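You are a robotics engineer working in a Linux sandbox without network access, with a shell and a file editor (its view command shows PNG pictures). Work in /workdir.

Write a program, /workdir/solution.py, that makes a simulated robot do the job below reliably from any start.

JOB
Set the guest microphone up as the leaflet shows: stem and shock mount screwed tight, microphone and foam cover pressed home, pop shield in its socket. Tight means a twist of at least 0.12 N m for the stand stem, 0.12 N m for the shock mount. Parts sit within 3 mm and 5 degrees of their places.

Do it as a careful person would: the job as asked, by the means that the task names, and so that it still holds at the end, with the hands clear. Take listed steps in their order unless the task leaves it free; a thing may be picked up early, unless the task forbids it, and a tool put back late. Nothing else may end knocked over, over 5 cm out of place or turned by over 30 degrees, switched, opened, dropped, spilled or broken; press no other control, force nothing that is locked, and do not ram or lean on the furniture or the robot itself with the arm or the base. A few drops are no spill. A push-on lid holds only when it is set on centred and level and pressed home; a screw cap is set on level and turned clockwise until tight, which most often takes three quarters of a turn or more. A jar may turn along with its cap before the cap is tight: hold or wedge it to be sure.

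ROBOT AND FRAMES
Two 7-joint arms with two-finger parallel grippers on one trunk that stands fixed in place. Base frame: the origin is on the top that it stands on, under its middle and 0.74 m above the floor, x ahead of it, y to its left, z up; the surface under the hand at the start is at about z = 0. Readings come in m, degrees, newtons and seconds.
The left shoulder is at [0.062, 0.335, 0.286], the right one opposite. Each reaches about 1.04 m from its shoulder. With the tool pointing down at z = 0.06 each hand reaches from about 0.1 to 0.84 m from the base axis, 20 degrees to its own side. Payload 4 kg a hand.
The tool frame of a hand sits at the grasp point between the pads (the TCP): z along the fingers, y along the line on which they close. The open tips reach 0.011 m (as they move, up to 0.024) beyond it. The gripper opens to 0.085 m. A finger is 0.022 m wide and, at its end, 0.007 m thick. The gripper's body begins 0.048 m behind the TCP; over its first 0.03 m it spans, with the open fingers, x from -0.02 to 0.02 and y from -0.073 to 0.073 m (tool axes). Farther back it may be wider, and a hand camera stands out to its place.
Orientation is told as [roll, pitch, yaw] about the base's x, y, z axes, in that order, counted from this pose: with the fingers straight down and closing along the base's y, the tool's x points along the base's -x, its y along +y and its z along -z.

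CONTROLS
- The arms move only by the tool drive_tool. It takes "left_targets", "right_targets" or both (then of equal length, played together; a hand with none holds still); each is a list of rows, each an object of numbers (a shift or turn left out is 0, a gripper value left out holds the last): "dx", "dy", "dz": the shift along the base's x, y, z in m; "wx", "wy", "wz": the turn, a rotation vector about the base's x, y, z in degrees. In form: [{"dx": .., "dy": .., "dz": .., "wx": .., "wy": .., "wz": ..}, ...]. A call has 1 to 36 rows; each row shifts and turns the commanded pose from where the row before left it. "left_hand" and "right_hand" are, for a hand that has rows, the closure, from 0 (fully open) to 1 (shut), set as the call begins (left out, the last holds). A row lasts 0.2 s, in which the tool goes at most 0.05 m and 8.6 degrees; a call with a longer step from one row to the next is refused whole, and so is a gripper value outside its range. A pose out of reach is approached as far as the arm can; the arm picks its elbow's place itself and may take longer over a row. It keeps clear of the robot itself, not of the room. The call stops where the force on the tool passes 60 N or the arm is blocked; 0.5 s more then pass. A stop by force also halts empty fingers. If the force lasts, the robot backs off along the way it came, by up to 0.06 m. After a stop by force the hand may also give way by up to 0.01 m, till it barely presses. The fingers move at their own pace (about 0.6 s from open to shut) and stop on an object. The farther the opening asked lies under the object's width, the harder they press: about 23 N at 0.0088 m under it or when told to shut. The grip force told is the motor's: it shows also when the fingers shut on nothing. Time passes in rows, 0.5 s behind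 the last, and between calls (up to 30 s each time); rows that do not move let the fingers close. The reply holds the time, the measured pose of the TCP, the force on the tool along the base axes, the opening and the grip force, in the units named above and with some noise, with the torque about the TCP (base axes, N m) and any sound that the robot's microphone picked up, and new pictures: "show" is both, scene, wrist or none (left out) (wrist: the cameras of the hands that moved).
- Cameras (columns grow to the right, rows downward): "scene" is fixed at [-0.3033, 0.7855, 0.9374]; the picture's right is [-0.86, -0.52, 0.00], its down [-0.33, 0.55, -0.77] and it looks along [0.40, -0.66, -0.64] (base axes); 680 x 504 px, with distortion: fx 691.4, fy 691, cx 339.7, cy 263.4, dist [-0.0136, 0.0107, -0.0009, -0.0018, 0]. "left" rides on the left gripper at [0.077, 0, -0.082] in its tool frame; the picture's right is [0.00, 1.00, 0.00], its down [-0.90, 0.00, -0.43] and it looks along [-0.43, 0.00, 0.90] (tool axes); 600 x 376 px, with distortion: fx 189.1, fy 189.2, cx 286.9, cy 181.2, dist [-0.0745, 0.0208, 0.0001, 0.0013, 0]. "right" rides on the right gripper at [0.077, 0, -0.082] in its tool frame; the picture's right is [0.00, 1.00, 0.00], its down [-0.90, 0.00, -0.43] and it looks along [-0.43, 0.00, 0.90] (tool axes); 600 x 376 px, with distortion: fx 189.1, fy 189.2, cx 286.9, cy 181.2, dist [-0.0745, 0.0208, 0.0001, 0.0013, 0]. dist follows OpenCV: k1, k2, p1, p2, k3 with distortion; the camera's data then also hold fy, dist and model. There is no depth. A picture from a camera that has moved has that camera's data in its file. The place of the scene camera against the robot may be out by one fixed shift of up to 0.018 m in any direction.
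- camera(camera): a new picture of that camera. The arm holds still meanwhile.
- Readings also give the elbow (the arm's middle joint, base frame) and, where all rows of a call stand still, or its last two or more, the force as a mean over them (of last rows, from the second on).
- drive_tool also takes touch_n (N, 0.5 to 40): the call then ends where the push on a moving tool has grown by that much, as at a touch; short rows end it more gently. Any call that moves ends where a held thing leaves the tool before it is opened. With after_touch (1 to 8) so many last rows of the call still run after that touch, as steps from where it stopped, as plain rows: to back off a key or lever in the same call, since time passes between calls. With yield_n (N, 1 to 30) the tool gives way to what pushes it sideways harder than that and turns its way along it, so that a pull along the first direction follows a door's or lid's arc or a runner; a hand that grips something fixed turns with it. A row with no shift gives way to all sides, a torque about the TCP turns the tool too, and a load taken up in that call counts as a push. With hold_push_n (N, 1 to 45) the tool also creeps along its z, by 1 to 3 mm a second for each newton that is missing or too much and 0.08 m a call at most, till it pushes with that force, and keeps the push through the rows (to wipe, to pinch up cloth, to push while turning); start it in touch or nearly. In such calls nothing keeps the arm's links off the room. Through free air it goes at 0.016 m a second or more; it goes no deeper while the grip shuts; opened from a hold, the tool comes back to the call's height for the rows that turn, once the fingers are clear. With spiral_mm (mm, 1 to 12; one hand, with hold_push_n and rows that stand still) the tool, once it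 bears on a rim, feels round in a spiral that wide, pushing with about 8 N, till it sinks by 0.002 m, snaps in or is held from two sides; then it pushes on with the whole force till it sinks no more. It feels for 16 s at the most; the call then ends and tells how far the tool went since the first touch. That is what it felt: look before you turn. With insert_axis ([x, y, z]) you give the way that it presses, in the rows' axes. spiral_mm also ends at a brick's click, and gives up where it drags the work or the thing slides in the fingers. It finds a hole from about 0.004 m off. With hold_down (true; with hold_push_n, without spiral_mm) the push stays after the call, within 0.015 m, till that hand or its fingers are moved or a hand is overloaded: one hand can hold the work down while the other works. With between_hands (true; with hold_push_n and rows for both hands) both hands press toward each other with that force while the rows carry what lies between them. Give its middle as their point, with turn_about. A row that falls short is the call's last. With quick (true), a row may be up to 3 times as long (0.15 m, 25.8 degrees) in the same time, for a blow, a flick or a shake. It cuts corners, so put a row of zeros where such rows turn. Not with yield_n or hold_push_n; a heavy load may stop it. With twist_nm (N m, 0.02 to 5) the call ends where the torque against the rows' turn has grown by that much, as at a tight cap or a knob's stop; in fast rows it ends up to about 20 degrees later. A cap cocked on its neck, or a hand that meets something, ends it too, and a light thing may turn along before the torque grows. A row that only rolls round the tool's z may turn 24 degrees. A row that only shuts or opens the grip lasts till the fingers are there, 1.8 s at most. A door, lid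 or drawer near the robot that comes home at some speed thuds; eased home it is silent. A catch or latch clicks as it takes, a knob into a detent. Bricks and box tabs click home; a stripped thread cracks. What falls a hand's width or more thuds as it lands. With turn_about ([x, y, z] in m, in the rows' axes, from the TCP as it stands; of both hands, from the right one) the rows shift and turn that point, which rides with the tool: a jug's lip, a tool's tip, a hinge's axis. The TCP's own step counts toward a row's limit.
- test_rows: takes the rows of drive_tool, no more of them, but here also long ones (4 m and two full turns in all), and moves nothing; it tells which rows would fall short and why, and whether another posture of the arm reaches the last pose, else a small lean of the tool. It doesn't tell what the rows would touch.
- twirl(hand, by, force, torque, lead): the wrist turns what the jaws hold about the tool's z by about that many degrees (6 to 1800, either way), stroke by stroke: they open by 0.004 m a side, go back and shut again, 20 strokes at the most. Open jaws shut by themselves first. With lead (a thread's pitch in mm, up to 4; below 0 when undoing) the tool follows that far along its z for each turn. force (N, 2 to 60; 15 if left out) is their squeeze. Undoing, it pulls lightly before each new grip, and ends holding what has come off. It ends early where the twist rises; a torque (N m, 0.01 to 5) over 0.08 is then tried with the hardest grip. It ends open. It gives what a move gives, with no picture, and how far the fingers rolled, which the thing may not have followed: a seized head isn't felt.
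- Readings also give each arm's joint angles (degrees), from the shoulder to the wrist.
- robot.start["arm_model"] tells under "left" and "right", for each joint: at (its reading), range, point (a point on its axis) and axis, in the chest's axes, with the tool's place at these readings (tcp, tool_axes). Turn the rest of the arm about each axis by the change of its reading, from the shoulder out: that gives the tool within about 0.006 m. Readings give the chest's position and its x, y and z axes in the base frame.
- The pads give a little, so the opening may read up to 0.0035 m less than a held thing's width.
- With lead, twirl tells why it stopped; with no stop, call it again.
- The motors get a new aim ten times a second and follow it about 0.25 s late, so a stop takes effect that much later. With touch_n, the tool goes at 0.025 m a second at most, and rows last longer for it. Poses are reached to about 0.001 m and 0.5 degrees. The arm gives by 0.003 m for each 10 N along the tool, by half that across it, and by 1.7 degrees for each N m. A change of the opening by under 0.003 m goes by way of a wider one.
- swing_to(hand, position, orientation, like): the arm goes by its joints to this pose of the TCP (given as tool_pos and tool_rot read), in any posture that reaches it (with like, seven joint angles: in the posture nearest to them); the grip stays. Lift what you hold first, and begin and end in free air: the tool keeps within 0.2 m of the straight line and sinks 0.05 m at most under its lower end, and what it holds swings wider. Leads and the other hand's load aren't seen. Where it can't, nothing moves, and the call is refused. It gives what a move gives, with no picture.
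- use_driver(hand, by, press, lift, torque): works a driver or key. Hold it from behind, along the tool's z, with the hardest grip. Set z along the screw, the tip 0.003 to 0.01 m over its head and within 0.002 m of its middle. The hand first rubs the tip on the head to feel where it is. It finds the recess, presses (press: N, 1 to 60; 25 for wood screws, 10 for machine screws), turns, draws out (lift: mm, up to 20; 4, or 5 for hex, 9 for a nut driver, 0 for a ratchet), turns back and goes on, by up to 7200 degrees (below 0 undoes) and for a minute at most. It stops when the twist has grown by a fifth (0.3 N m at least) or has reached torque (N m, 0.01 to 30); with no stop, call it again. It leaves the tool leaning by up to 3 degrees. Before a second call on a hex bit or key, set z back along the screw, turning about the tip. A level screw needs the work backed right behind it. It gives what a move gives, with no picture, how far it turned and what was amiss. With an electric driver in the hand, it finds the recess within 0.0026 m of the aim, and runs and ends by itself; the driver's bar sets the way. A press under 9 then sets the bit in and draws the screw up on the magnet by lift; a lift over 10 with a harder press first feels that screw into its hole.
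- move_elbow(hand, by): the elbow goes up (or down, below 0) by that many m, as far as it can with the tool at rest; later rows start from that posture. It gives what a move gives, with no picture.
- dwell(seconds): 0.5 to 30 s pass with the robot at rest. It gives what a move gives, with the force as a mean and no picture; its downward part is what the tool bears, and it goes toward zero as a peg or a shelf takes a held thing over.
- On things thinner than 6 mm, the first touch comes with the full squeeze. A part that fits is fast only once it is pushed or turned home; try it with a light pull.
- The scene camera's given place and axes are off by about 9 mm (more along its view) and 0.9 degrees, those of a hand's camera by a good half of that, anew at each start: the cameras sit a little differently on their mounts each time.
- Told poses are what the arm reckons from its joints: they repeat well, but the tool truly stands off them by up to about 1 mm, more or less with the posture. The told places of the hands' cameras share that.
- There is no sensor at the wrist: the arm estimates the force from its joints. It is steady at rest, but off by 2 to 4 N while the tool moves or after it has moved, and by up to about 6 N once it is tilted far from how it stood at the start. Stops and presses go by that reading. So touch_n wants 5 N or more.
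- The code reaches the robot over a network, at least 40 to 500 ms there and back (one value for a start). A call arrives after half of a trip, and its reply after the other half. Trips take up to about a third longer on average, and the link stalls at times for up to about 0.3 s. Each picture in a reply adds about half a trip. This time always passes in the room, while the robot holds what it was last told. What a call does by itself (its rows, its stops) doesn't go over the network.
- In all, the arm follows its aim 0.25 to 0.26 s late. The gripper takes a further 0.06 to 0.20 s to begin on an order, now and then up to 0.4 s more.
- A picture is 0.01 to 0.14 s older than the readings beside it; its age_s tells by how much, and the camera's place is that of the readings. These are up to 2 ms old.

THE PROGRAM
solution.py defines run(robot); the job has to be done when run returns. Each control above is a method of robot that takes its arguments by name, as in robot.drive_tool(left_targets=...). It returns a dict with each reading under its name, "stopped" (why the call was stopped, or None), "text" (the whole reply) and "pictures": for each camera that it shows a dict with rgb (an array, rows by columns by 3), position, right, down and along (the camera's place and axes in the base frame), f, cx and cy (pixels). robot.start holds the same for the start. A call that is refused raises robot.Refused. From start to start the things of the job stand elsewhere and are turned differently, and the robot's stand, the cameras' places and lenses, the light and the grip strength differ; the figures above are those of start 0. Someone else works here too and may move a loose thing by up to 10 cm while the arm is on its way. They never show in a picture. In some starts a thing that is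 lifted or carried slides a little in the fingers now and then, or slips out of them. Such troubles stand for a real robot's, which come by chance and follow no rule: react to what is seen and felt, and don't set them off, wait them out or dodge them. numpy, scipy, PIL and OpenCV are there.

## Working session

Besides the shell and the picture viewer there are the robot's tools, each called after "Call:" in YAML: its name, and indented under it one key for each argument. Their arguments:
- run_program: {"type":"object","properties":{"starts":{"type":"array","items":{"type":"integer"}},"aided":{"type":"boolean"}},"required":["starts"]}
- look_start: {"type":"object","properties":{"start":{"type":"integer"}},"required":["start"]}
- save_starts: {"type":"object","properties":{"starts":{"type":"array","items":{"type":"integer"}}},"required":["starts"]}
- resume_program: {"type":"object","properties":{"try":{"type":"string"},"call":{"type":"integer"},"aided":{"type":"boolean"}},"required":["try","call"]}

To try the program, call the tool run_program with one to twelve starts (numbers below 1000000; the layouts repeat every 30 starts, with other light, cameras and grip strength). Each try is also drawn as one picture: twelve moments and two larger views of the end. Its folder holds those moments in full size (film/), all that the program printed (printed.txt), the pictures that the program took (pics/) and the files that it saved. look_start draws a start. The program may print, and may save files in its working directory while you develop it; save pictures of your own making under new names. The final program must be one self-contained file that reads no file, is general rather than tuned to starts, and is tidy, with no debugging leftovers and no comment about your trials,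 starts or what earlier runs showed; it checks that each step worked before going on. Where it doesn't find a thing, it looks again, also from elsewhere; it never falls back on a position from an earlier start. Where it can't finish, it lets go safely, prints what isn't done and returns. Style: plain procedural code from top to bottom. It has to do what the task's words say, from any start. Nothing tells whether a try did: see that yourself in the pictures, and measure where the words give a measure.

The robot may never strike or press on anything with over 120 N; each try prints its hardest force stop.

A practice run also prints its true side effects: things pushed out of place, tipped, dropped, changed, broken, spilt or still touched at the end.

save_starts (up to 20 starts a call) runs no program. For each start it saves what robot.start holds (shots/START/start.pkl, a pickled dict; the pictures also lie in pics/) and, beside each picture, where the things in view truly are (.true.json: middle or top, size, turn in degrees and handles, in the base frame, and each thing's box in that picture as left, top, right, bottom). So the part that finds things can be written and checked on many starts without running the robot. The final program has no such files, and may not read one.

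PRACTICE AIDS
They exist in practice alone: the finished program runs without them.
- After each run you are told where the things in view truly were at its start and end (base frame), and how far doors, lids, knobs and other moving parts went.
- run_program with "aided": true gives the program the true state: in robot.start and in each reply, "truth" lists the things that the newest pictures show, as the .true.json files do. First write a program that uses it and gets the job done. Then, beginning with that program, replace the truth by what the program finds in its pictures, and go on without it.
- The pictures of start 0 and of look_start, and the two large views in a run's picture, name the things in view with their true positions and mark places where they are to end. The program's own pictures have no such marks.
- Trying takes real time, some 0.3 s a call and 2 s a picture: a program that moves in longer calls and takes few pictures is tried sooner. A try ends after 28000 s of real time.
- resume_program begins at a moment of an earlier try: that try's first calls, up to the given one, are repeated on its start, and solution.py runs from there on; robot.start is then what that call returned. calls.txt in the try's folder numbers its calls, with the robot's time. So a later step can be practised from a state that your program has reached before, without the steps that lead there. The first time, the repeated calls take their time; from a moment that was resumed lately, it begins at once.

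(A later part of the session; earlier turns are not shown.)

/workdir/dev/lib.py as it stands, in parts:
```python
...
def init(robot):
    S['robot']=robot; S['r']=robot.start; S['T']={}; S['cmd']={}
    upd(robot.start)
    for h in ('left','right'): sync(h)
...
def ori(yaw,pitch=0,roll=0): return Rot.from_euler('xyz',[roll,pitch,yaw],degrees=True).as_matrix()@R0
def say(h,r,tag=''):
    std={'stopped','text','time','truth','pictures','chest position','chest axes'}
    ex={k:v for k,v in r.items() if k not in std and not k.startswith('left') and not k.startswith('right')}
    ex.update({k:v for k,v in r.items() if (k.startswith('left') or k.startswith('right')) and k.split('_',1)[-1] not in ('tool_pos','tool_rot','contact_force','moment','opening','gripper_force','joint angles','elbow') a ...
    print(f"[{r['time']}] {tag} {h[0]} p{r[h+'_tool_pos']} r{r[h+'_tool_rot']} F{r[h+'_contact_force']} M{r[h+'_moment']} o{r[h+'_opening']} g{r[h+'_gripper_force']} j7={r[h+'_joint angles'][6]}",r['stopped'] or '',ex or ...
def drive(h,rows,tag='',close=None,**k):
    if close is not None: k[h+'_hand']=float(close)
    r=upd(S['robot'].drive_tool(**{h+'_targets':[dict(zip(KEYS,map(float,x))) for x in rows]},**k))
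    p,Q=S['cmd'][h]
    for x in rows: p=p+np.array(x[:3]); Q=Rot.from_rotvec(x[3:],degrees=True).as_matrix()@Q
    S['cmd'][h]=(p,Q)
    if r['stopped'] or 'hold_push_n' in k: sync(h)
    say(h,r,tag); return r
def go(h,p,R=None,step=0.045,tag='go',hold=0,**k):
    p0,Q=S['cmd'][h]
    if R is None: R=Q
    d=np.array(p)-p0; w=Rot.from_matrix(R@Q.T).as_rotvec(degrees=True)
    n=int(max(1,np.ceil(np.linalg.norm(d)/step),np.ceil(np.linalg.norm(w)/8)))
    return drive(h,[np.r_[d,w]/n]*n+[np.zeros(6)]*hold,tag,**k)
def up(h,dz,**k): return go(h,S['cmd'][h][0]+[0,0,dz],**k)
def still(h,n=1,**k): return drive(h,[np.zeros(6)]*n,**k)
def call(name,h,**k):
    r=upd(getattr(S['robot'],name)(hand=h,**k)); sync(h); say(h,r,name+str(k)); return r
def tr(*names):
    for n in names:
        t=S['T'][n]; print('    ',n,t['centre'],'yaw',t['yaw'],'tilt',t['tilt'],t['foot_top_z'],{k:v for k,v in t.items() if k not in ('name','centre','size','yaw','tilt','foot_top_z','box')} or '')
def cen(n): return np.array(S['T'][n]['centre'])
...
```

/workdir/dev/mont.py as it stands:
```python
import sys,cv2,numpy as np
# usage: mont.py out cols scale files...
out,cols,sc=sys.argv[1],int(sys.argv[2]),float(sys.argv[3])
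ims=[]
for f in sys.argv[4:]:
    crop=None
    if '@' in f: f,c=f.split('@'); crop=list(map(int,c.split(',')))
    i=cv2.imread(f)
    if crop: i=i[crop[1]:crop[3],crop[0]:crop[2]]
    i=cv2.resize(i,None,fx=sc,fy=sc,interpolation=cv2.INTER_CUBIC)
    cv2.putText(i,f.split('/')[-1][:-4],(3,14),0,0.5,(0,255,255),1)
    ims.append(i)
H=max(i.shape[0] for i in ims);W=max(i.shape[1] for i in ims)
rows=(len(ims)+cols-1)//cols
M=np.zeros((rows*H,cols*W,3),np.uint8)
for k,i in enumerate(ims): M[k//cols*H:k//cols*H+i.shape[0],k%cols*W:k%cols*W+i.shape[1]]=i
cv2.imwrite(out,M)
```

```bash
cd /workdir; tail -2 runs/006_start3/calls.txt; sed -i "s/ and 'joints allow' not in k})/ and 'joints allow' not in k and 'mean force' not in k}); ex={k:v for k,v in ex.items() if not k.startswith('stopped in')}/; s/r\['stopped'\] or '',ex/(r['stopped'] or '')[:330],ex/" dev/lib.py; cat > solution.py <<'E'
import sys; sys.path.insert(0,'/workdir/dev')
from lib import *
def run(robot):
    init(robot); h='left'
    c=cen('shock mount')
    go(h,[c[0],c[1],0.17],ori(60),close=0)
    go(h,[c[0],c[1],0.12],show='wrist'); c=cen('shock mount')
    go(h,[c[0],c[1],0.040],close=0.1,show='wrist')
    still(h,close=1,show='wrist'); tr('shock mount')
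    up(h,0.13,show='wrist'); tr('shock mount')
    s=cen('stand stem')
    go(h,[s[0],s[1],0.17],ori(100),show='wrist'); s=cen('stand stem')
    go(h,[s[0],s[1],0.145],show='wrist',hold=2); tr('shock mount','stand stem')
    up(h,-0.03,step=0.002,touch_n=6,show='wrist'); tr('shock mount','stand stem')
    still(h,3,hold_push_n=6); tr('shock mount')
    for k in range(7):
        r=drive(h,[[0,0,-0.0015*20/360,0,0,-20]]*12,tag='turn',twist_nm=0.2); tr('shock mount','stand foot')
        if r['stopped']: break
        still(h,close=0.2)
        drive(h,[[0,0,0,0,0,24]]*10,tag='back')
        still(h,close=1)
    r=call('twirl',h,by=360,lead=1.5,torque=0.2); tr('shock mount','stand foot','stand stem')
    still(h,close=0.1)
    up(h,0.1,show='wrist')
    go(h,[0.35,0.3,0.35],ori(60))
E
```

```text
26 155.7 s drive_tool
27 156.8 s drive_tool
```

Call:
resume_program:
  try: "006_start3"
  call: 27
  aided: true

```text
start 3: the program ran to its end; ended at 268 s after 38 calls; force stops 0; side effects: none; picture: runs/007_start3/film.png
truly, at the start (base frame, m): stand foot middle [0.28, -0.031, 0.019], turned -61.0 degrees; pop shield middle [0.21, -0.423, 0.128], turned -95.0 degrees; stand stem middle [0.191, 0.128, 0.036], turned -149.0 degrees; shock mount middle [0.24, 0.209, 0.024], turned -66.0 degrees; guest microphone middle [0.117, -0.239, 0.058], turned -7.0 degrees; foam cover middle [0.124, -0.109, 0.027], turned -92.0 degrees; microphone leaflet middle [0.53, -0.033, 0.133], turned -83.0 degrees; peg board middle [0.305, 0.179, 0.011], turned -120.0 degrees; parts block middle [0.214, -0.373, 0.019], turned -95.0 degrees
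truly, at the end (base frame, m): stand foot middle [0.285, -0.032, 0.019], turned -80.0 degrees; pop shield middle [0.21, -0.423, 0.128], turned -95.0 degrees; stand stem middle [0.284, -0.03, 0.062], turned -167.0 degrees; shock mount middle [0.284, -0.03, 0.11], turned 94.0 degrees; guest microphone middle [0.117, -0.239, 0.058], turned -7.0 degrees; foam cover middle [0.124, -0.109, 0.027], turned -92.0 degrees; peg board middle [0.305, 0.179, 0.011], turned -120.0 degrees; microphone leaflet middle [0.53, -0.033, 0.133], turned -83.0 degrees; parts block middle [0.214, -0.373, 0.019], turned -95.0 degrees
-0.12, -0.3, -0.04] o0.054 g26.6 j7=27.9  
[221.8] turn l p[0.2824, -0.0268, 0.1401] r[0.5, 0.6, -124.5] F[2.4, 5.7, 0.6] M[0.05, 0.12, 0.07] o0.054 g26.7 j7=175.5  
     shock mount [0.282, -0.028, 0.112] yaw -135.0 tilt 0 [0.088, 0.137] 
     stand foot [0.284, -0.03, 0.019] yaw -64.0 tilt 0 [0.0, 0.038] 
[223.2]  l p[0.2824, -0.0268, 0.1401] r[0.5, 0.5, -124.5] F[0.8, 0.4, -0.8] M[-0.05, 0.23, 0.05] o0.0684 g0.1 j7=175.5  
[226.8] back l p[0.2808, -0.0294, 0.1392] r[0.6, 0.3, 115.7] F[1.2, -0.1, 0.2] M[-0.03, 0.23, 0.01] o0.0684 g0.1 j7=27.9  
[228.2]  l p[0.283, -0.029, 0.1395] r[0.3, 0.5, 115.8] F[2.9, 1.5, 1.8] M[-0.02, -0.13, -0.01] o0.0536 g26.9 j7=27.7  
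[232.2] turn l p[0.2848, -0.0284, 0.139] r[0.6, 0.4, -124.1] F[3.1, 3.9, 0.1] M[-0.09, 0.05, 0.01] o0.0536 g25.8 j7=175.7  
     shock mount [0.284, -0.03, 0.111] yaw -16.0 tilt 0 [0.087, 0.136] 
     stand foot [0.285, -0.032, 0.019] yaw -67.0 tilt 0 [0.0, 0.038] 
[233.6]  l p[0.285, -0.0285, 0.139] r[0.5, 0.3, -124.3] F[-0.8, -0.1, -0.2] M[-0.13, 0.0, 0.03] o0.068 g0.2 j7=176.0  
[237.2] back l p[0.2806, -0.0303, 0.1382] r[0.8, 0.3, 115.7] F[0.5, -0.4, 0.6] M[0.05, 0.17, 0.12] o0.068 g0.1 j7=28.2  
[238.7]  l p[0.2835, -0.029, 0.1387] r[0.4, 0.4, 115.5] F[2.7, 0.9, 2.1] M[0.14, 0.16, 0.14] o0.0536 g26.4 j7=28.3  
[242.4] turn l p[0.2822, -0.0285, 0.1375] r[0.6, 0.3, -120.6] F[2.4, -2.2, -1.1] M[-0.2, 0.12, -0.14] o0.0536 g26.9 j7=172.5 stopped in row 12 (left hand): the torque grew by the amount asked; the commanded pose is now the measured one 
     shock mount [0.283, -0.028, 0.11] yaw 106.0 tilt 0 [0.086, 0.135] 
     stand foot [0.284, -0.03, 0.019] yaw -68.0 tilt 0 [0.0, 0.038] 
[262.9] twirl{'by': 360, 'lead': 1.5, 'torque': 0.2} l p[0.284, -0.0299, 0.1332] r[-0.1, -0.8, 49.9] F[-0.5, -0.2, -0.6] M[-0.03, -0.03, -0.02] o0.0677 g0.0 j7=14.3 the twist at the wrist rose to the torque asked for {'fingers rolled': 2.0, 'strokes': 2}
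     shock mount [0.284, -0.03, 0.11] yaw 94.0 tilt 0 [0.086, 0.134] 
     stand foot [0.285, -0.032, 0.019] yaw -80.0 tilt 0 [0.0, 0.038] 
     stand stem [0.284, -0.03, 0.062] yaw -167.0 tilt 0 [0.026, 0.098] 
[263.9]  l p[0.284, -0.0299, 0.1332] r[-0.1, -0.8, 49.9] F[-0.3, -0.3, -0.6] M[-0.04, 0.0, -0.03] o0.0763 g0.0 j7=14.3  
[265.1] go l p[0.2836, -0.0297, 0.2343] r[-0.2, -0.7, 49.9] F[-0.5, 0.7, 0.2] M[-0.14, 0.04, 0.08] o0.0763 g0.2 j7=20.0  
[268.0] go l p[0.3497, 0.2988, 0.35] r[0.3, 0.1, 59.8] F[0.5, -0.7, -0.9] M[0.06, 0.08, 0.06] o0.0763 g0.1 j7=55.8
```

```bash
cd /workdir; cut -c1-300 runs/007*/printed.txt
```

```text
[159.3] go l p[0.2407, 0.2091, 0.1703] r[-0.2, 0.3, 60.0] F[0.7, -0.7, 0.4] M[0.02, 0.14, 0.01] o0.0853 g0.0 j7=86.3  
[160.2] go l p[0.2403, 0.2089, 0.1206] r[0.0, 0.4, 59.9] F[-0.7, 1.2, 0.5] M[-0.16, 0.02, 0.08] o0.0853 g0.1 j7=69.1  
[163.9] go l p[0.2425, 0.2076, 0.051] r[0.7, 0.6, 60.1] F[-0.7, 0.5, 1.5] M[-0.11, -0.06, 0.11] o0.0763 g0.1 j7=-4.4  {'left hand out of reach, approached as far as the arm can': 'row 2 (row 2: joint 4 at its end (1 is at the shoulder); short by 0.011 m and 0.0 degrees)'}
[165.6]  l p[0.2429, 0.2076, 0.0511] r[0.5, 0.4, 60.0] F[-0.8, 0.4, -0.3] M[-0.17, -0.13, -0.07] o0.0547 g26.7 j7=-4.8  
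     shock mount [0.243, 0.208, 0.024] yaw -66.0 tilt 1 [-0.001, 0.049] 
[167.0] go l p[0.2424, 0.2076, 0.1809] r[0.5, 0.3, 60.0] F[0.7, 0.6, -1.2] M[-0.23, 0.13, -0.06] o0.0547 g27.1 j7=13.8  
     shock mount [0.242, 0.208, 0.154] yaw -66.0 tilt 1 [0.129, 0.179] 
[168.9] go l p[0.2818, -0.0301, 0.1805] r[0.7, 0.3, 100.1] F[0.5, 2.0, -1.0] M[-0.32, 0.27, 0.03] o0.0547 g26.6 j7=-22.1  
[170.2] go l p[0.2812, -0.0297, 0.1562] r[0.7, 0.3, 100.1] F[-0.8, -0.1, -0.3] M[-0.09, 0.06, -0.03] o0.0547 g27.1 j7=-23.5  
     shock mount [0.281, -0.029, 0.129] yaw -26.0 tilt 2 [0.104, 0.155] 
     stand stem [0.279, -0.028, 0.062] yaw -149.0 tilt 0 [0.026, 0.098] 
[172.2] go l p[0.2811, -0.0297, 0.1474] r[0.8, 0.2, 100.0] F[0.1, 0.3, 0.7] M[-0.14, 0.17, -0.02] o0.0547 g26.6 j7=-24.5 stopped in row 7 (left hand): the force on the tool changed by as much as was asked; the commanded pose now lies on the row's line, as far along as the tool got 
     shock mount [0.281, -0.029, 0.121] yaw -26.0 tilt 2 [0.096, 0.146] 
     stand stem [0.279, -0.028, 0.062] yaw -149.0 tilt 0 [0.026, 0.098] 
[173.4]  l p[0.281, -0.0298, 0.1472] r[0.8, 0.2, 100.1] F[-0.1, 1.5, 4.7] M[-0.13, 0.24, -0.02] o0.0547 g26.7 j7=-24.5  
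     shock mount [0.28, -0.029, 0.121] yaw -26.0 tilt 2 [0.095, 0.146] 
[179.9] turn l p[0.2795, -0.0283, 0.1435] r[-0.2, 0.3, -124.5] F[-6.7, 4.3, 2.0] M[0.08, 0.28, 0.07] o0.0544 g26.2 j7=175.4  {'left hand out of reach, approached as far as the arm can': 'row 12 (row 12: joint 6, 7 at its end (1 is at the shoulder); short by 0.001 m and 16.0 degrees)'}
     shock mount [0.279, -0.029, 0.116] yaw 108.0 tilt 0 [0.092, 0.14] 
     stand foot [0.28, -0.031, 0.019] yaw -61.0 tilt 0 [0.0, 0.038] 
[181.5]  l p[0.2795, -0.0282, 0.1435] r[-0.2, 0.3, -124.5] F[-1.1, 0.2, 0.0] M[-0.06, -0.05, 0.07] o0.0684 g0.0 j7=175.4  
[185.1] back l p[0.2801, -0.0301, 0.1437] r[0.5, 0.3, 115.7] F[-0.9, -0.5, -0.5] M[-0.04, -0.01, 0.09] o0.0684 g0.2 j7=27.4  
[186.7]  l p[0.28, -0.03, 0.1442] r[0.7, 0.4, 115.5] F[-2.6, -0.9, 2.5] M[-0.03, 0.09, 0.2] o0.0544 g27.1 j7=27.7  
[190.4] turn l p[0.2801, -0.0271, 0.1437] r[0.4, 0.5, -124.6] F[-5.5, 6.8, 4.6] M[-0.13, -0.08, 0.03] o0.0544 g26.7 j7=175.2  
     shock mount [0.279, -0.029, 0.115] yaw -132.0 tilt 0 [0.091, 0.14] 
     stand foot [0.281, -0.031, 0.019] yaw -62.0 tilt 0 [0.0, 0.038] 
[191.8]  l p[0.28, -0.0269, 0.1436] r[0.5, 0.5, -124.5] F[-0.9, 0.2, 1.3] M[-0.11, -0.03, -0.04] o0.0684 g0.1 j7=175.1  
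[195.3] back l p[0.281, -0.0294, 0.1427] r[0.8, 0.3, 116.0] F[-0.3, -0.8, -0.5] M[0.1, 0.09, 0.01] o0.0684 g0.0 j7=27.7  
[196.8]  l p[0.2802, -0.0301, 0.1424] r[0.9, 0.3, 115.6] F[-1.9, -1.6, -0.6] M[0.05, 0.13, 0.03] o0.0544 g27.0 j7=27.9  
[200.4] turn l p[0.2811, -0.0268, 0.142] r[0.4, 0.4, -124.3] F[-3.7, 8.2, 2.6] M[0.0, -0.04, 0.07] o0.0544 g26.8 j7=175.2  
     shock mount [0.28, -0.029, 0.115] yaw -13.0 tilt 0 [0.09, 0.139] 
     stand foot [0.281, -0.03, 0.019] yaw -62.0 tilt 0 [0.0, 0.038] 
[202.2]  l p[0.281, -0.0265, 0.1419] r[0.5, 0.3, -124.3] F[-0.3, -0.5, -0.5] M[-0.03, 0.02, 0.08] o0.0684 g0.2 j7=175.1  
[205.7] back l p[0.2809, -0.0299, 0.1413] r[0.6, 0.4, 115.9] F[1.1, 1.2, 0.0] M[-0.19, 0.23, 0.04] o0.0684 g0.0 j7=27.8  
[207.3]  l p[0.2807, -0.0298, 0.1413] r[0.6, 0.3, 115.7] F[0.6, 1.6, 0.6] M[-0.27, 0.2, 0.07] o0.0544 g26.5 j7=27.8  
[210.9] turn l p[0.284, -0.0268, 0.1406] r[0.6, 0.7, -124.3] F[5.0, 7.4, 0.3] M[-0.15, 0.02, 0.08] o0.0544 g26.7 j7=175.6  
     shock mount [0.283, -0.029, 0.113] yaw 107.0 tilt 0 [0.089, 0.138] 
     stand foot [0.284, -0.031, 0.019] yaw -65.0 tilt 0 [0.0, 0.038] 
[212.5]  l p[0.2841, -0.0267, 0.1406] r[0.5, 0.6, -124.3] F[-0.5, 0.8, -1.2] M[-0.18, 0.05, 0.05] o0.0684 g0.2 j7=175.6  
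[216.1] back l p[0.2811, -0.0297, 0.1401] r[0.6, 0.4, 115.6] F[-0.4, 0.6, -1.6] M[-0.22, 0.04, -0.03] o0.0684 g0.1 j7=28.1  
[217.7]  l p[0.2834, -0.0288, 0.1411] r[0.3, 0.4, 115.7] F[2.1, 1.1, 0.5] M[-0.12, -0.3, -0.04] o0.054 g26.6 j7=27.9  
[221.8] turn l p[0.2824, -0.0268, 0.1401] r[0.5, 0.6, -124.5] F[2.4, 5.7, 0.6] M[0.05, 0.12, 0.07] o0.054 g26.7 j7=175.5  
     shock mount [0.282, -0.028, 0.112] yaw -135.0 tilt 0 [0.088, 0.137] 
     stand foot [0.284, -0.03, 0.019] yaw -64.0 tilt 0 [0.0, 0.038] 
[223.2]  l p[0.2824, -0.0268, 0.1401] r[0.5, 0.5, -124.5] F[0.8, 0.4, -0.8] M[-0.05, 0.23, 0.05] o0.0684 g0.1 j7=175.5  
[226.8] back l p[0.2808, -0.0294, 0.1392] r[0.6, 0.3, 115.7] F[1.2, -0.1, 0.2] M[-0.03, 0.23, 0.01] o0.0684 g0.1 j7=27.9  
[228.2]  l p[0.283, -0.029, 0.1395] r[0.3, 0.5, 115.8] F[2.9, 1.5, 1.8] M[-0.02, -0.13, -0.01] o0.0536 g26.9 j7=27.7  
[232.2] turn l p[0.2848, -0.0284, 0.139] r[0.6, 0.4, -124.1] F[3.1, 3.9, 0.1] M[-0.09, 0.05, 0.01] o0.0536 g25.8 j7=175.7  
     shock mount [0.284, -0.03, 0.111] yaw -16.0 tilt 0 [0.087, 0.136] 
     stand foot [0.285, -0.032, 0.019] yaw -67.0 tilt 0 [0.0, 0.038] 
[233.6]  l p[0.285, -0.0285, 0.139] r[0.5, 0.3, -124.3] F[-0.8, -0.1, -0.2] M[-0.13, 0.0, 0.03] o0.068 g0.2 j7=176.0  
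[237.2] back l p[0.2806, -0.0303, 0.1382] r[0.8, 0.3, 115.7] F[0.5, -0.4, 0.6] M[0.05, 0.17, 0.12] o0.068 g0.1 j7=28.2  
[238.7]  l p[0.2835, -0.029, 0.1387] r[0.4, 0.4, 115.5] F[2.7, 0.9, 2.1] M[0.14, 0.16, 0.14] o0.0536 g26.4 j7=28.3  
[242.4] turn l p[0.2822, -0.0285, 0.1375] r[0.6, 0.3, -120.6] F[2.4, -2.2, -1.1] M[-0.2, 0.12, -0.14] o0.0536 g26.9 j7=172.5 stopped in row 12 (left hand): the torque grew by the amount asked; the commanded pose is now the measured one 
     shock mount [0.283, -0.028, 0.11] yaw 106.0 tilt 0 [0.086, 0.135] 
     stand foot [0.284, -0.03, 0.019] yaw -68.0 tilt 0 [0.0, 0.038] 
[262.9] twirl{'by': 360, 'lead': 1.5, 'torque': 0.2} l p[0.284, -0.0299, 0.1332] r[-0.1, -0.8, 49.9] F[-0.5, -0.2, -0.6] M[-0.03, -0.03, -0.02] o0.0677 g0.0 j7=14.3 the twist at the wrist rose to the torque asked for {'fingers rolled': 2.0, 'strokes': 2}
     shock mount [0.284, -0.03, 0.11] yaw 94.0 tilt 0 [0.086, 0.134] 
     stand foot [0.285, -0.032, 0.019] yaw -80.0 tilt 0 [0.0, 0.038] 
     stand stem [0.284, -0.03, 0.062] yaw -167.0 tilt 0 [0.026, 0.098] 
[263.9]  l p[0.284, -0.0299, 0.1332] r[-0.1, -0.8, 49.9] F[-0.3, -0.3, -0.6] M[-0.04, 0.0, -0.03] o0.0763 g0.0 j7=14.3  
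[265.1] go l p[0.2836, -0.0297, 0.2343] r[-0.2, -0.7, 49.9] F[-0.5, 0.7, 0.2] M[-0.14, 0.04, 0.08] o0.0763 g0.2 j7=20.0  
[268.0] go l p[0.3497, 0.2988, 0.35] r[0.3, 0.1, 59.8] F[0.5, -0.7, -0.9] M[0.06, 0.08, 0.06] o0.0763 g0.1 j7=55.8  
```

```bash
cd /workdir; tail -1 runs/007_start3/calls.txt
cat > solution.py <<'E'
import sys; sys.path.insert(0,'/workdir/dev')
from lib import *
def run(robot):
    init(robot); h='left'
    go('right',[0.4,-0.62,0.4],ori(0))
    go(h,[0.33,0.0,0.36],ori(60),close=0,show='wrist')
    c=cen('guest microphone')
    go(h,[c[0]+0.05,c[1],0.30],ori(120),close=0)
    go(h,[c[0],c[1],0.18],show='wrist'); c=cen('guest microphone')
    go(h,[c[0],c[1],0.09],close=0.2,show='wrist')
    still(h,close=1,show='wrist'); tr('guest microphone')
    up(h,0.18,show='wrist'); tr('guest microphone')
    s=cen('shock mount')
    go(h,[s[0],s[1],0.27],ori(100),show='wrist'); s=cen('shock mount')
    go(h,[s[0],s[1],0.235],show='wrist',hold=2); tr('guest microphone','shock mount')
    up(h,-0.05,step=0.002,touch_n=6,show='wrist'); tr('guest microphone','shock mount')
    for f in (6,10,15,20,25,30):
        still(h,6,hold_push_n=f); tr('guest microphone')
    still(h,close=0.2,show='wrist')
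    up(h,0.1,show='wrist'); tr('guest microphone')
    c=cen('foam cover')
    go(h,[c[0]+0.05,c[1],0.30],ori(120),close=0)
    go(h,[c[0],c[1],0.14],show='wrist'); c=cen('foam cover')
    go(h,[c[0],c[1],0.03],close=0,show='wrist')
    still(h,close=1,show='wrist'); tr('foam cover')
    up(h,0.27,show='wrist'); tr('foam cover')
    s=cen('guest microphone')
    go(h,[s[0],s[1],0.30],ori(100),show='wrist'); s=cen('guest microphone')
    go(h,[s[0],s[1],s[2]+0.0575+0.04],show='wrist',hold=2); tr('guest microphone','foam cover')
    up(h,-0.06,step=0.002,touch_n=6,show='wrist'); tr('guest microphone','foam cover')
    for f in (6,10,15,20,25):
        still(h,6,hold_push_n=f); tr('foam cover','guest microphone')
    still(h,close=0,show='wrist')
    up(h,0.1,show='both'); tr('foam cover')
    go(h,[0.35,0.3,0.35],ori(60))
E
```

```text
65 268.0 s drive_tool
```

Call:
resume_program:
  try: "007_start3"
  call: 65
  aided: true

```text
start 3: the program ran to its end; ended at 334 s after 34 calls; force stops 0; side effects: none; picture: runs/008_start3/film.png
truly, at the start (base frame, m): stand foot middle [0.28, -0.031, 0.019], turned -61.0 degrees; pop shield middle [0.21, -0.423, 0.128], turned -95.0 degrees; stand stem middle [0.191, 0.128, 0.036], turned -149.0 degrees; shock mount middle [0.24, 0.209, 0.024], turned -66.0 degrees; guest microphone middle [0.117, -0.239, 0.058], turned -7.0 degrees; foam cover middle [0.124, -0.109, 0.027], turned -92.0 degrees; microphone leaflet middle [0.53, -0.033, 0.133], turned -83.0 degrees; peg board middle [0.305, 0.179, 0.011], turned -120.0 degrees; parts block middle [0.214, -0.373, 0.019], turned -95.0 degrees
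truly, at the end (base frame, m): stand foot middle [0.285, -0.032, 0.019], turned -80.0 degrees; pop shield middle [0.21, -0.423, 0.128], turned -95.0 degrees; stand stem middle [0.285, -0.03, 0.062], turned -167.0 degrees; shock mount middle [0.285, -0.03, 0.11], turned 94.0 degrees; guest microphone middle [0.294, -0.042, 0.153], turned 6.0 degrees; foam cover middle [0.295, -0.043, 0.197], turned -125.0 degrees; peg board middle [0.305, 0.179, 0.011], turned -120.0 degrees
 j7=28.2  
[312.5] go l p[0.292, -0.0394, 0.2372] r[0.3, -0.8, 99.9] F[0.0, 1.0, 0.4] M[-0.18, 0.13, -0.04] o0.0526 g25.7 j7=29.3  
     guest microphone [0.294, -0.041, 0.153] yaw 6.0 tilt 90 [0.127, 0.179] 
     foam cover [0.293, -0.041, 0.249] yaw -125.0 tilt 2 [0.221, 0.278] 
[318.8] go l p[0.2919, -0.0393, 0.1856] r[0.3, -0.8, 99.9] F[-0.3, 2.0, 1.4] M[-0.26, -0.01, 0.05] o0.0526 g25.4 j7=31.1 stopped in row 29 (left hand): the force on the tool changed by as much as was asked; the commanded pose now lies on the row's line, as far along as the tool got 
     guest microphone [0.294, -0.041, 0.153] yaw 6.0 tilt 90 [0.127, 0.179] 
     foam cover [0.293, -0.041, 0.198] yaw -125.0 tilt 2 [0.169, 0.226] 
[320.7]  l p[0.2923, -0.0395, 0.1854] r[0.2, -0.8, 99.9] F[-0.5, 2.9, 5.7] M[-0.2, 0.0, 0.05] o0.0526 g25.6 j7=30.9  
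     foam cover [0.293, -0.041, 0.197] yaw -125.0 tilt 2 [0.169, 0.226] 
     guest microphone [0.294, -0.041, 0.153] yaw 6.0 tilt 90 [0.126, 0.179] 
[322.4]  l p[0.2927, -0.0397, 0.1852] r[0.1, -0.8, 99.9] F[-1.0, 2.5, 9.7] M[-0.12, -0.05, 0.06] o0.0526 g25.7 j7=30.9  
     foam cover [0.293, -0.041, 0.197] yaw -125.0 tilt 2 [0.169, 0.226] 
     guest microphone [0.294, -0.041, 0.153] yaw 6.0 tilt 90 [0.126, 0.179] 
[324.2]  l p[0.2931, -0.0401, 0.1849] r[0.0, -0.9, 99.9] F[-1.3, 2.3, 14.4] M[0.11, 0.01, 0.06] o0.0526 g25.9 j7=30.8  
     foam cover [0.294, -0.042, 0.197] yaw -125.0 tilt 3 [0.168, 0.226] 
     guest microphone [0.294, -0.041, 0.153] yaw 6.0 tilt 90 [0.126, 0.179] 
[326.0]  l p[0.2936, -0.0404, 0.1844] r[0.0, -0.8, 99.9] F[-1.1, 1.7, 20.2] M[0.26, 0.09, 0.02] o0.0526 g25.6 j7=30.7  
     foam cover [0.294, -0.042, 0.197] yaw -125.0 tilt 4 [0.167, 0.226] 
     guest microphone [0.294, -0.041, 0.153] yaw 6.0 tilt 90 [0.126, 0.179] 
[327.7]  l p[0.2938, -0.0413, 0.1841] r[-0.1, -0.8, 99.9] F[-1.3, 1.8, 24.3] M[0.34, 0.03, 0.08] o0.0526 g26.1 j7=30.7  
     foam cover [0.294, -0.043, 0.196] yaw -125.0 tilt 4 [0.167, 0.226] 
     guest microphone [0.295, -0.041, 0.153] yaw 6.0 tilt 90 [0.126, 0.179] 
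[329.9]  l p[0.2939, -0.0411, 0.1845] r[-0.1, -0.8, 100.0] F[0.6, 0.6, 0.0] M[-0.1, 0.17, 0.0] o0.0853 g0.0 j7=30.5  
[331.1] go l p[0.2919, -0.039, 0.2704] r[-0.2, -0.7, 99.9] F[1.2, 1.9, -1.4] M[-0.28, 0.17, 0.06] o0.0853 g0.0 j7=28.1  
     foam cover [0.295, -0.043, 0.197] yaw -125.0 tilt 4 [0.167, 0.227] 
[333.7] go l p[0.3473, 0.3027, 0.3374] r[0.4, 0.1, 60.0] F[-0.1, 0.4, -0.4] M[-0.19, -0.02, 0.05] o0.0853 g0.2 j7=108.2
```

```bash
cd /workdir; cut -c1-330 runs/008*/printed.txt
```

```text
[270.0] go r p[0.3997, -0.6204, 0.4002] r[0.3, 0.0, 0.3] F[2.8, 0.8, 0.8] M[-0.2, 0.28, 0.07] o0.0853 g0.1 j7=-121.1  
[271.9] go l p[0.3292, -0.0011, 0.3601] r[0.3, -0.1, 59.9] F[-0.1, -0.6, -0.6] M[0.21, 0.18, -0.1] o0.0853 g0.1 j7=35.5  
[274.9] go l p[0.1774, -0.2231, 0.3044] r[-0.3, 0.0, 116.3] F[-0.2, 0.7, -0.6] M[-0.2, 0.03, -0.05] o0.0853 g0.1 j7=-34.8  {'left hand out of reach, approached as far as the arm can': 'row 8 (row 8: the arm would meet the other arm; short by 0.018 m and 4.0 degrees)'}
[278.9] go l p[0.1267, -0.2235, 0.1836] r[-0.3, -0.1, 116.3] F[0.9, 0.3, -0.3] M[-0.01, 0.26, 0.07] o0.0853 g0.0 j7=-9.3  
[280.1] go l p[0.127, -0.2231, 0.094] r[-0.3, -0.1, 116.3] F[-0.4, 0.1, -0.3] M[-0.1, 0.0, -0.04] o0.0684 g0.6 j7=-8.0  
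[281.8]  l p[0.127, -0.2231, 0.0941] r[-0.4, 0.0, 116.4] F[0.3, 0.2, -1.1] M[-0.11, 0.07, 0.0] o0.0371 g26.7 j7=-8.1  
     guest microphone [0.132, -0.232, 0.058] yaw -11.0 tilt 1 [0.0, 0.116] 
[283.0] go l p[0.1268, -0.2226, 0.209] r[-0.5, -0.1, 116.4] F[-0.6, 0.1, -1.1] M[-0.08, -0.09, 0.12] o0.0371 g27.0 j7=-9.8  {'left hand out of reach, approached as far as the arm can': 'row 3 (row 3: the arm would meet the other arm; short by 0.02 m and 0.0 degrees)'}
     guest microphone [0.132, -0.232, 0.172] yaw -11.0 tilt 1 [0.114, 0.23] 
[284.8] go l p[0.2941, -0.015, 0.2103] r[-0.5, 0.4, 96.4] F[-1.1, -2.9, -1.8] M[0.11, -0.24, 0.11] o0.0367 g26.3 j7=35.6  
[286.1] go l p[0.2939, -0.0134, 0.1771] r[-0.3, 0.3, 96.4] F[-0.9, 2.3, 4.8] M[-0.14, -0.04, 0.1] o0.0367 g27.1 j7=36.7  
     guest microphone [0.297, -0.039, 0.156] yaw -5.0 tilt 76 [0.117, 0.196] 
     shock mount [0.285, -0.03, 0.11] yaw 94.0 tilt 0 [0.086, 0.134] 
[287.3] go l p[0.2939, -0.0134, 0.1767] r[-0.3, 0.2, 96.3] F[-1.2, 1.2, -2.3] M[-0.1, -0.05, 0.05] o0.0367 g27.0 j7=36.6 stopped in row 3 (left hand): the force on the tool changed by as much as was asked; the commanded pose now lies on the row's line, as far along as the tool got 
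     guest microphone [0.297, -0.039, 0.157] yaw -3.0 tilt 79 [0.12, 0.194] 
     shock mount [0.284, -0.03, 0.11] yaw 94.0 tilt 0 [0.086, 0.134] 
[289.1]  l p[0.294, -0.015, 0.1755] r[-0.1, 0.3, 96.4] F[-0.7, 2.8, 3.5] M[-0.31, 0.07, 0.03] o0.0367 g26.6 j7=36.8  
     guest microphone [0.297, -0.041, 0.156] yaw -2.0 tilt 79 [0.119, 0.193] 
[290.9]  l p[0.2941, -0.0146, 0.1733] r[-0.2, 0.7, 96.4] F[-1.0, 2.8, 7.6] M[-0.3, 0.07, 0.01] o0.0367 g26.9 j7=37.0  
     guest microphone [0.297, -0.04, 0.155] yaw 0.0 tilt 82 [0.121, 0.189] 
[292.6]  l p[0.2942, -0.014, 0.1684] r[-0.2, 0.5, 96.5] F[-1.0, 6.2, 12.4] M[-0.38, 0.09, 0.08] o0.0367 g26.6 j7=37.0  
     guest microphone [0.297, -0.039, 0.153] yaw 6.0 tilt 90 [0.127, 0.18] 
[294.4]  l p[0.2944, -0.0147, 0.1679] r[-0.2, 0.4, 96.4] F[-1.7, 7.1, 17.9] M[-0.25, 0.2, 0.02] o0.0367 g25.7 j7=36.9  
     guest microphone [0.298, -0.04, 0.153] yaw 6.0 tilt 90 [0.127, 0.18] 
[296.2]  l p[0.2948, -0.0152, 0.1678] r[-0.2, 0.5, 96.4] F[-2.7, 5.5, 22.7] M[-0.13, 0.19, 0.03] o0.0367 g26.6 j7=37.0  
     guest microphone [0.298, -0.04, 0.153] yaw 6.0 tilt 90 [0.127, 0.18] 
[298.0]  l p[0.2954, -0.0163, 0.1636] r[-0.3, 0.7, 96.4] F[-1.6, 3.4, 24.7] M[-0.03, 0.16, 0.1] o0.0367 g25.7 j7=37.1  
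     guest microphone [0.298, -0.041, 0.153] yaw 7.0 tilt 90 [0.127, 0.18] 
[299.7]  l p[0.2953, -0.0161, 0.1638] r[-0.3, 0.5, 96.4] F[0.0, -0.2, 0.2] M[0.06, 0.08, 0.08] o0.0684 g0.1 j7=36.9  
[301.0] go l p[0.2934, -0.0148, 0.2507] r[-0.1, 0.2, 96.4] F[0.7, 1.1, -0.5] M[-0.24, 0.18, -0.01] o0.0684 g0.1 j7=33.8  
     guest microphone [0.294, -0.041, 0.153] yaw 6.0 tilt 90 [0.127, 0.179] 
[302.4] go l p[0.1712, -0.1076, 0.2861] r[0.1, -0.9, 120.2] F[0.1, 0.1, -1.2] M[-0.01, 0.09, 0.07] o0.0853 g0.1 j7=-9.0  
[303.8] go l p[0.1222, -0.1072, 0.1261] r[0.0, -0.8, 120.1] F[0.8, 0.3, 0.8] M[-0.08, 0.26, 0.0] o0.0853 g0.0 j7=-11.5  
[305.0] go l p[0.1215, -0.1073, 0.0163] r[0.1, -0.7, 120.2] F[0.9, 0.3, -0.7] M[-0.12, 0.3, 0.1] o0.0853 g0.0 j7=-7.4  
[306.8]  l p[0.1243, -0.1074, 0.0203] r[0.0, -0.3, 120.3] F[4.3, 2.7, 7.9] M[-0.19, 0.14, 0.06] o0.0544 g26.9 j7=-7.5  
     foam cover [0.126, -0.109, 0.028] yaw -92.0 tilt 0 [0.001, 0.056] 
[309.3] go l p[0.1218, -0.1072, 0.287] r[0.0, -0.7, 119.9] F[-1.2, 0.4, -1.9] M[-0.11, -0.14, -0.04] o0.0526 g25.7 j7=-15.7  
     foam cover [0.123, -0.108, 0.298] yaw -105.0 tilt 2 [0.269, 0.326] 
[311.1] go l p[0.2925, -0.0395, 0.287] r[0.3, -0.8, 100.4] F[-0.1, 0.2, -0.9] M[-0.03, 0.11, 0.1] o0.0526 g25.7 j7=28.2  
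[312.5] go l p[0.292, -0.0394, 0.2372] r[0.3, -0.8, 99.9] F[0.0, 1.0, 0.4] M[-0.18, 0.13, -0.04] o0.0526 g25.7 j7=29.3  
     guest microphone [0.294, -0.041, 0.153] yaw 6.0 tilt 90 [0.127, 0.179] 
     foam cover [0.293, -0.041, 0.249] yaw -125.0 tilt 2 [0.221, 0.278] 
[318.8] go l p[0.2919, -0.0393, 0.1856] r[0.3, -0.8, 99.9] F[-0.3, 2.0, 1.4] M[-0.26, -0.01, 0.05] o0.0526 g25.4 j7=31.1 stopped in row 29 (left hand): the force on the tool changed by as much as was asked; the commanded pose now lies on the row's line, as far along as the tool got 
     guest microphone [0.294, -0.041, 0.153] yaw 6.0 tilt 90 [0.127, 0.179] 
     foam cover [0.293, -0.041, 0.198] yaw -125.0 tilt 2 [0.169, 0.226] 
[320.7]  l p[0.2923, -0.0395, 0.1854] r[0.2, -0.8, 99.9] F[-0.5, 2.9, 5.7] M[-0.2, 0.0, 0.05] o0.0526 g25.6 j7=30.9  
     foam cover [0.293, -0.041, 0.197] yaw -125.0 tilt 2 [0.169, 0.226] 
     guest microphone [0.294, -0.041, 0.153] yaw 6.0 tilt 90 [0.126, 0.179] 
[322.4]  l p[0.2927, -0.0397, 0.1852] r[0.1, -0.8, 99.9] F[-1.0, 2.5, 9.7] M[-0.12, -0.05, 0.06] o0.0526 g25.7 j7=30.9  
     foam cover [0.293, -0.041, 0.197] yaw -125.0 tilt 2 [0.169, 0.226] 
     guest microphone [0.294, -0.041, 0.153] yaw 6.0 tilt 90 [0.126, 0.179] 
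[324.2]  l p[0.2931, -0.0401, 0.1849] r[0.0, -0.9, 99.9] F[-1.3, 2.3, 14.4] M[0.11, 0.01, 0.06] o0.0526 g25.9 j7=30.8  
     foam cover [0.294, -0.042, 0.197] yaw -125.0 tilt 3 [0.168, 0.226] 
     guest microphone [0.294, -0.041, 0.153] yaw 6.0 tilt 90 [0.126, 0.179] 
[326.0]  l p[0.2936, -0.0404, 0.1844] r[0.0, -0.8, 99.9] F[-1.1, 1.7, 20.2] M[0.26, 0.09, 0.02] o0.0526 g25.6 j7=30.7  
     foam cover [0.294, -0.042, 0.197] yaw -125.0 tilt 4 [0.167, 0.226] 
     guest microphone [0.294, -0.041, 0.153] yaw 6.0 tilt 90 [0.126, 0.179] 
[327.7]  l p[0.2938, -0.0413, 0.1841] r[-0.1, -0.8, 99.9] F[-1.3, 1.8, 24.3] M[0.34, 0.03, 0.08] o0.0526 g26.1 j7=30.7  
     foam cover [0.294, -0.043, 0.196] yaw -125.0 tilt 4 [0.167, 0.226] 
     guest microphone [0.295, -0.041, 0.153] yaw 6.0 tilt 90 [0.126, 0.179] 
[329.9]  l p[0.2939, -0.0411, 0.1845] r[-0.1, -0.8, 100.0] F[0.6, 0.6, 0.0] M[-0.1, 0.17, 0.0] o0.0853 g0.0 j7=30.5  
[331.1] go l p[0.2919, -0.039, 0.2704] r[-0.2, -0.7, 99.9] F[1.2, 1.9, -1.4] M[-0.28, 0.17, 0.06] o0.0853 g0.0 j7=28.1  
     foam cover [0.295, -0.043, 0.197] yaw -125.0 tilt 4 [0.167, 0.227] 
[333.7] go l p[0.3473, 0.3027, 0.3374] r[0.4, 0.1, 60.0] F[-0.1, 0.4, -0.4] M[-0.19, -0.02, 0.05] o0.0853 g0.2 j7=108.2  
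```

```bash
cd /workdir
cat > dev/kin.py <<'E'
import numpy as np, pickle
from scipy.spatial.transform import Rotation as Rot
R0=np.diag([-1.,1,-1])
def load(s): return pickle.load(open(f'/workdir/shots/{s}/start.pkl','rb'))
def fk(m,q,chest=np.array([0,0,0.2858])):
    R=np.eye(3); t=chest.copy(); pts=[];axs=[]
    for k in range(7):
        a=np.array(m['axis'][k]); a=a/np.linalg.norm(a); p=np.array(m['point'][k])
        pts.append(R@p+t); axs.append(R@a)
        Q=Rot.from_rotvec(a*np.radians(q[k]-m['at'][k])).as_matrix()
        t=t+R@(p-Q@p); R=R@Q
    return R@np.array(m['tcp'])+t, R@np.array(m['tool_axes']).T, np.array(pts), np.array(axs)
if __name__=='__main__':
    np.set_printoptions(precision=4,suppress=True)
    for s in (0,9,23,24):
        for h in ('left','right'):
            m=load(s)['arm_model'][h]
            p,R,pts,ax=fk(m,np.zeros(7)); print(s,h,p,R.round(2).tolist())
            if s==0: print(np.c_[pts,ax])
    for s in range(30):
        d=load(s); print(s,d['left_joint angles'],d['right_joint angles'])
E
python3 dev/kin.py; cd runs/008_start3/pics; ls *.png | tr '\n' ' '; python3 /workdir/dev/mont.py /tmp/a.png 3 1.0 $(ls *left.png | sed -n '2,7p') $(ls *left.png | tail -8 | head -5) $(ls *scene.png | tail -1)
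```

```text
0 left [0.06   0.3287 1.3305] [[-1.0, -0.0, 0.0], [0.0, -1.0, 0.0], [0.0, 0.0, 1.0]]
[[ 0.06    0.33    0.1575  0.      0.     -1.    ]
 [ 0.06    0.3353  0.2858 -0.0001  1.      0.    ]
 [ 0.06    0.3417  0.4962  0.     -0.0001  1.    ]
 [ 0.0599  0.3354  0.7065 -0.      1.      0.    ]
 [ 0.0599  0.329   0.915   0.     -0.0001  1.    ]
 [ 0.0599  0.3288  1.021   0.      1.      0.    ]
 [ 0.06    0.3287  1.1884  0.      0.      1.    ]]
0 right [ 0.0599 -0.3286  1.3303] [[-1.0, 0.0, -0.0], [-0.0, -1.0, -0.0], [-0.0, -0.0, 1.0]]
[[ 0.06   -0.33    0.1575  0.      0.      1.    ]
 [ 0.06   -0.3354  0.2858 -0.0001  1.      0.    ]
 [ 0.06   -0.3418  0.4963  0.     -0.     -1.    ]
 [ 0.06   -0.3353  0.7066 -0.0001  1.      0.    ]
 [ 0.06   -0.3289  0.915  -0.0001  0.     -1.    ]
 [ 0.06   -0.3288  1.0208 -0.0001  1.      0.    ]
 [ 0.0599 -0.3286  1.1883  0.      0.     -1.    ]]
9 left [0.06   0.3286 1.3304] [[-1.0, -0.0, 0.0], [0.0, -1.0, -0.0], [0.0, -0.0, 1.0]]
9 right [ 0.0601 -0.3288  1.3305] [[-1.0, 0.0, 0.0], [-0.0, -1.0, -0.0], [0.0, -0.0, 1.0]]
23 left [0.06   0.3287 1.3306] [[-1.0, -0.0, -0.0], [0.0, -1.0, 0.0], [-0.0, 0.0, 1.0]]
23 right [ 0.0601 -0.3287  1.3305] [[-1.0, -0.0, 0.0], [0.0, -1.0, 0.0], [0.0, 0.0, 1.0]]
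24 left [0.0601 0.3287 1.3304] [[-1.0, -0.0, 0.0], [0.0, -1.0, -0.0], [0.0, -0.0, 1.0]]
24 right [ 0.06   -0.3286  1.3305] [[-1.0, 0.0, 0.0], [-0.0, -1.0, 0.0], [0.0, 0.0, 1.0]]
0 [17.2, 36.6, -24.3, 61.6, 14.2, 84.5, 141.5] [120.1, -30.4, 73.8, 99.2, 29.1, 90.1, 131.3]
1 [44.7, 23.7, -3.7, 84.7, 1.6, 71.7, 131.4] [-24.3, 22.1, 23.5, 79.4, -8.7, 80.2, -132.3]
2 [29.0, 41.9, -14.9, 49.1, 9.9, 89.9, 139.8] [-27.4, 23.7, 14.9, 83.2, -6.2, 73.9, -137.0]
3 [19.8, 27.7, -22.1, 84.1, 10.7, 70.3, 136.8] [27.1, 31.1, 53.3, 80.3, -24.7, 80.9, -153.7]
4 [37.1, 51.3, -16.1, 37.4, 12.5, 92.3, 133.2] [-0.8, 7.4, 32.9, 97.6, -4.1, 76.2, -145.7]
5 [-37.5, 34.7, -64.7, 89.8, 32.0, 76.1, 149.0] [56.3, 25.0, 36.9, 83.9, -15.3, 76.3, 161.6]
6 [-4.3, 23.6, -45.3, 89.8, 17.4, 73.8, 136.5] [-32.0, 21.4, -72.3, 88.8, 20.3, 84.7, 138.8]
7 [9.8, 16.7, 45.5, 85.1, -12.0, 83.0, -144.2] [52.6, 24.2, 4.8, 71.0, -2.1, 84.8, 132.0]
8 [13.8, 35.0, -28.1, 60.0, 15.7, 88.4, 142.1] [-48.8, 38.3, -90.2, 93.3, 38.5, 87.5, 136.7]
9 [-62.7, 24.5, 14.6, 83.8, -6.4, 72.4, -102.0] [49.5, 22.3, 3.4, 79.8, -1.3, 78.1, 133.9]
10 [36.4, 13.6, 67.2, 103.4, -13.2, 71.5, -145.3] [49.2, 22.4, 2.9, 80.0, -1.1, 77.7, 133.7]
11 [119.9, -46.6, 78.4, 90.6, 46.0, 98.0, 141.5] [40.8, 19.0, -3.9, 88.1, 1.3, 72.9, 135.1]
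12 [11.9, 16.5, 45.4, 94.5, -12.0, 74.0, -144.5] [43.0, 20.2, -2.4, 86.6, 0.9, 73.3, 134.5]
13 [47.2, 36.9, 3.8, 46.2, -2.3, 96.9, 135.6] [-1.5, 9.3, 32.6, 93.4, -5.1, 78.8, -145.2]
14 [5.5, 21.6, -32.7, 86.6, 11.9, 75.2, 140.6] [119.3, -32.2, 73.2, 103.1, 30.7, 87.6, 129.6]
15 [-20.9, 14.4, 21.5, 83.5, -5.2, 83.0, -137.5] [49.0, 38.2, 5.1, 61.4, -3.2, 80.4, 135.5]
16 [38.5, 44.8, 3.5, 37.1, -2.5, 98.2, 143.6] [-3.0, 6.6, 31.5, 97.3, -3.6, 77.2, -144.9]
17 [7.4, 23.8, -30.7, 91.5, 12.8, 68.3, 139.4] [46.2, 24.8, 71.8, 93.9, -23.9, 78.8, -151.1]
18 [23.1, 28.1, -19.8, 79.6, 9.6, 74.0, 136.5] [27.1, 27.1, 66.0, 79.1, -24.6, 89.1, -143.3]
19 [-2.4, 16.0, -33.7, 90.4, 9.0, 76.4, 147.7] [-25.9, 29.9, -57.1, 91.2, 25.9, 73.2, 144.6]
20 [26.2, 42.8, -22.6, 47.7, 15.1, 91.8, 137.2] [28.9, 25.3, 58.3, 96.3, -22.7, 71.3, -145.6]
21 [33.5, 43.9, -9.1, 38.9, 6.4, 97.6, 140.8] [-15.7, 12.6, 25.2, 87.6, -5.4, 80.8, -138.7]
22 [26.2, 22.5, 50.0, 88.5, -17.6, 77.1, -154.4] [43.2, 19.2, -2.1, 83.3, 0.7, 77.3, 134.7]
23 [-3.5, 20.5, 34.8, 88.1, -12.0, 75.1, -140.3] [48.5, 24.1, 0.1, 80.1, 0.0, 75.7, 131.6]
24 [42.8, 25.1, -7.2, 85.8, 3.3, 69.3, 129.5] [-64.9, 24.5, 10.5, 83.0, -4.5, 72.8, -104.2]
25 [-3.0, 15.9, -33.8, 91.5, 9.0, 75.3, 148.0] [-25.0, 33.3, -65.8, 82.8, 30.4, 83.1, 139.2]
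26 [23.6, 28.6, -20.4, 78.1, 9.9, 75.1, 135.8] [41.9, 32.0, 80.2, 97.7, -32.2, 78.3, -136.1]
27 [-37.7, 32.0, -89.4, 93.8, 32.0, 86.4, 126.3] [3.6, 22.2, -37.4, 81.7, 13.5, 80.5, 138.8]
28 [6.2, 8.8, 37.8, 94.1, -5.5, 79.0, -147.6] [52.0, 23.1, 5.1, 70.8, -2.1, 86.1, 132.8]
29 [-1.0, 19.5, -37.4, 87.7, 12.0, 76.8, 142.5] [-43.0, 41.9, -86.0, 96.4, 42.3, 82.6, 131.8]
086_left.png 088_left.png 090_left.png 091_left.png 092_left.png 093_left.png 094_left.png 095_left.png 103_left.png 104_left.png 106_left.png 107_left.png 108_left.png 109_left.png 110_left.png 112_left.png 113_left.png 120_left.png 121_left.png 121_scene.png 
```

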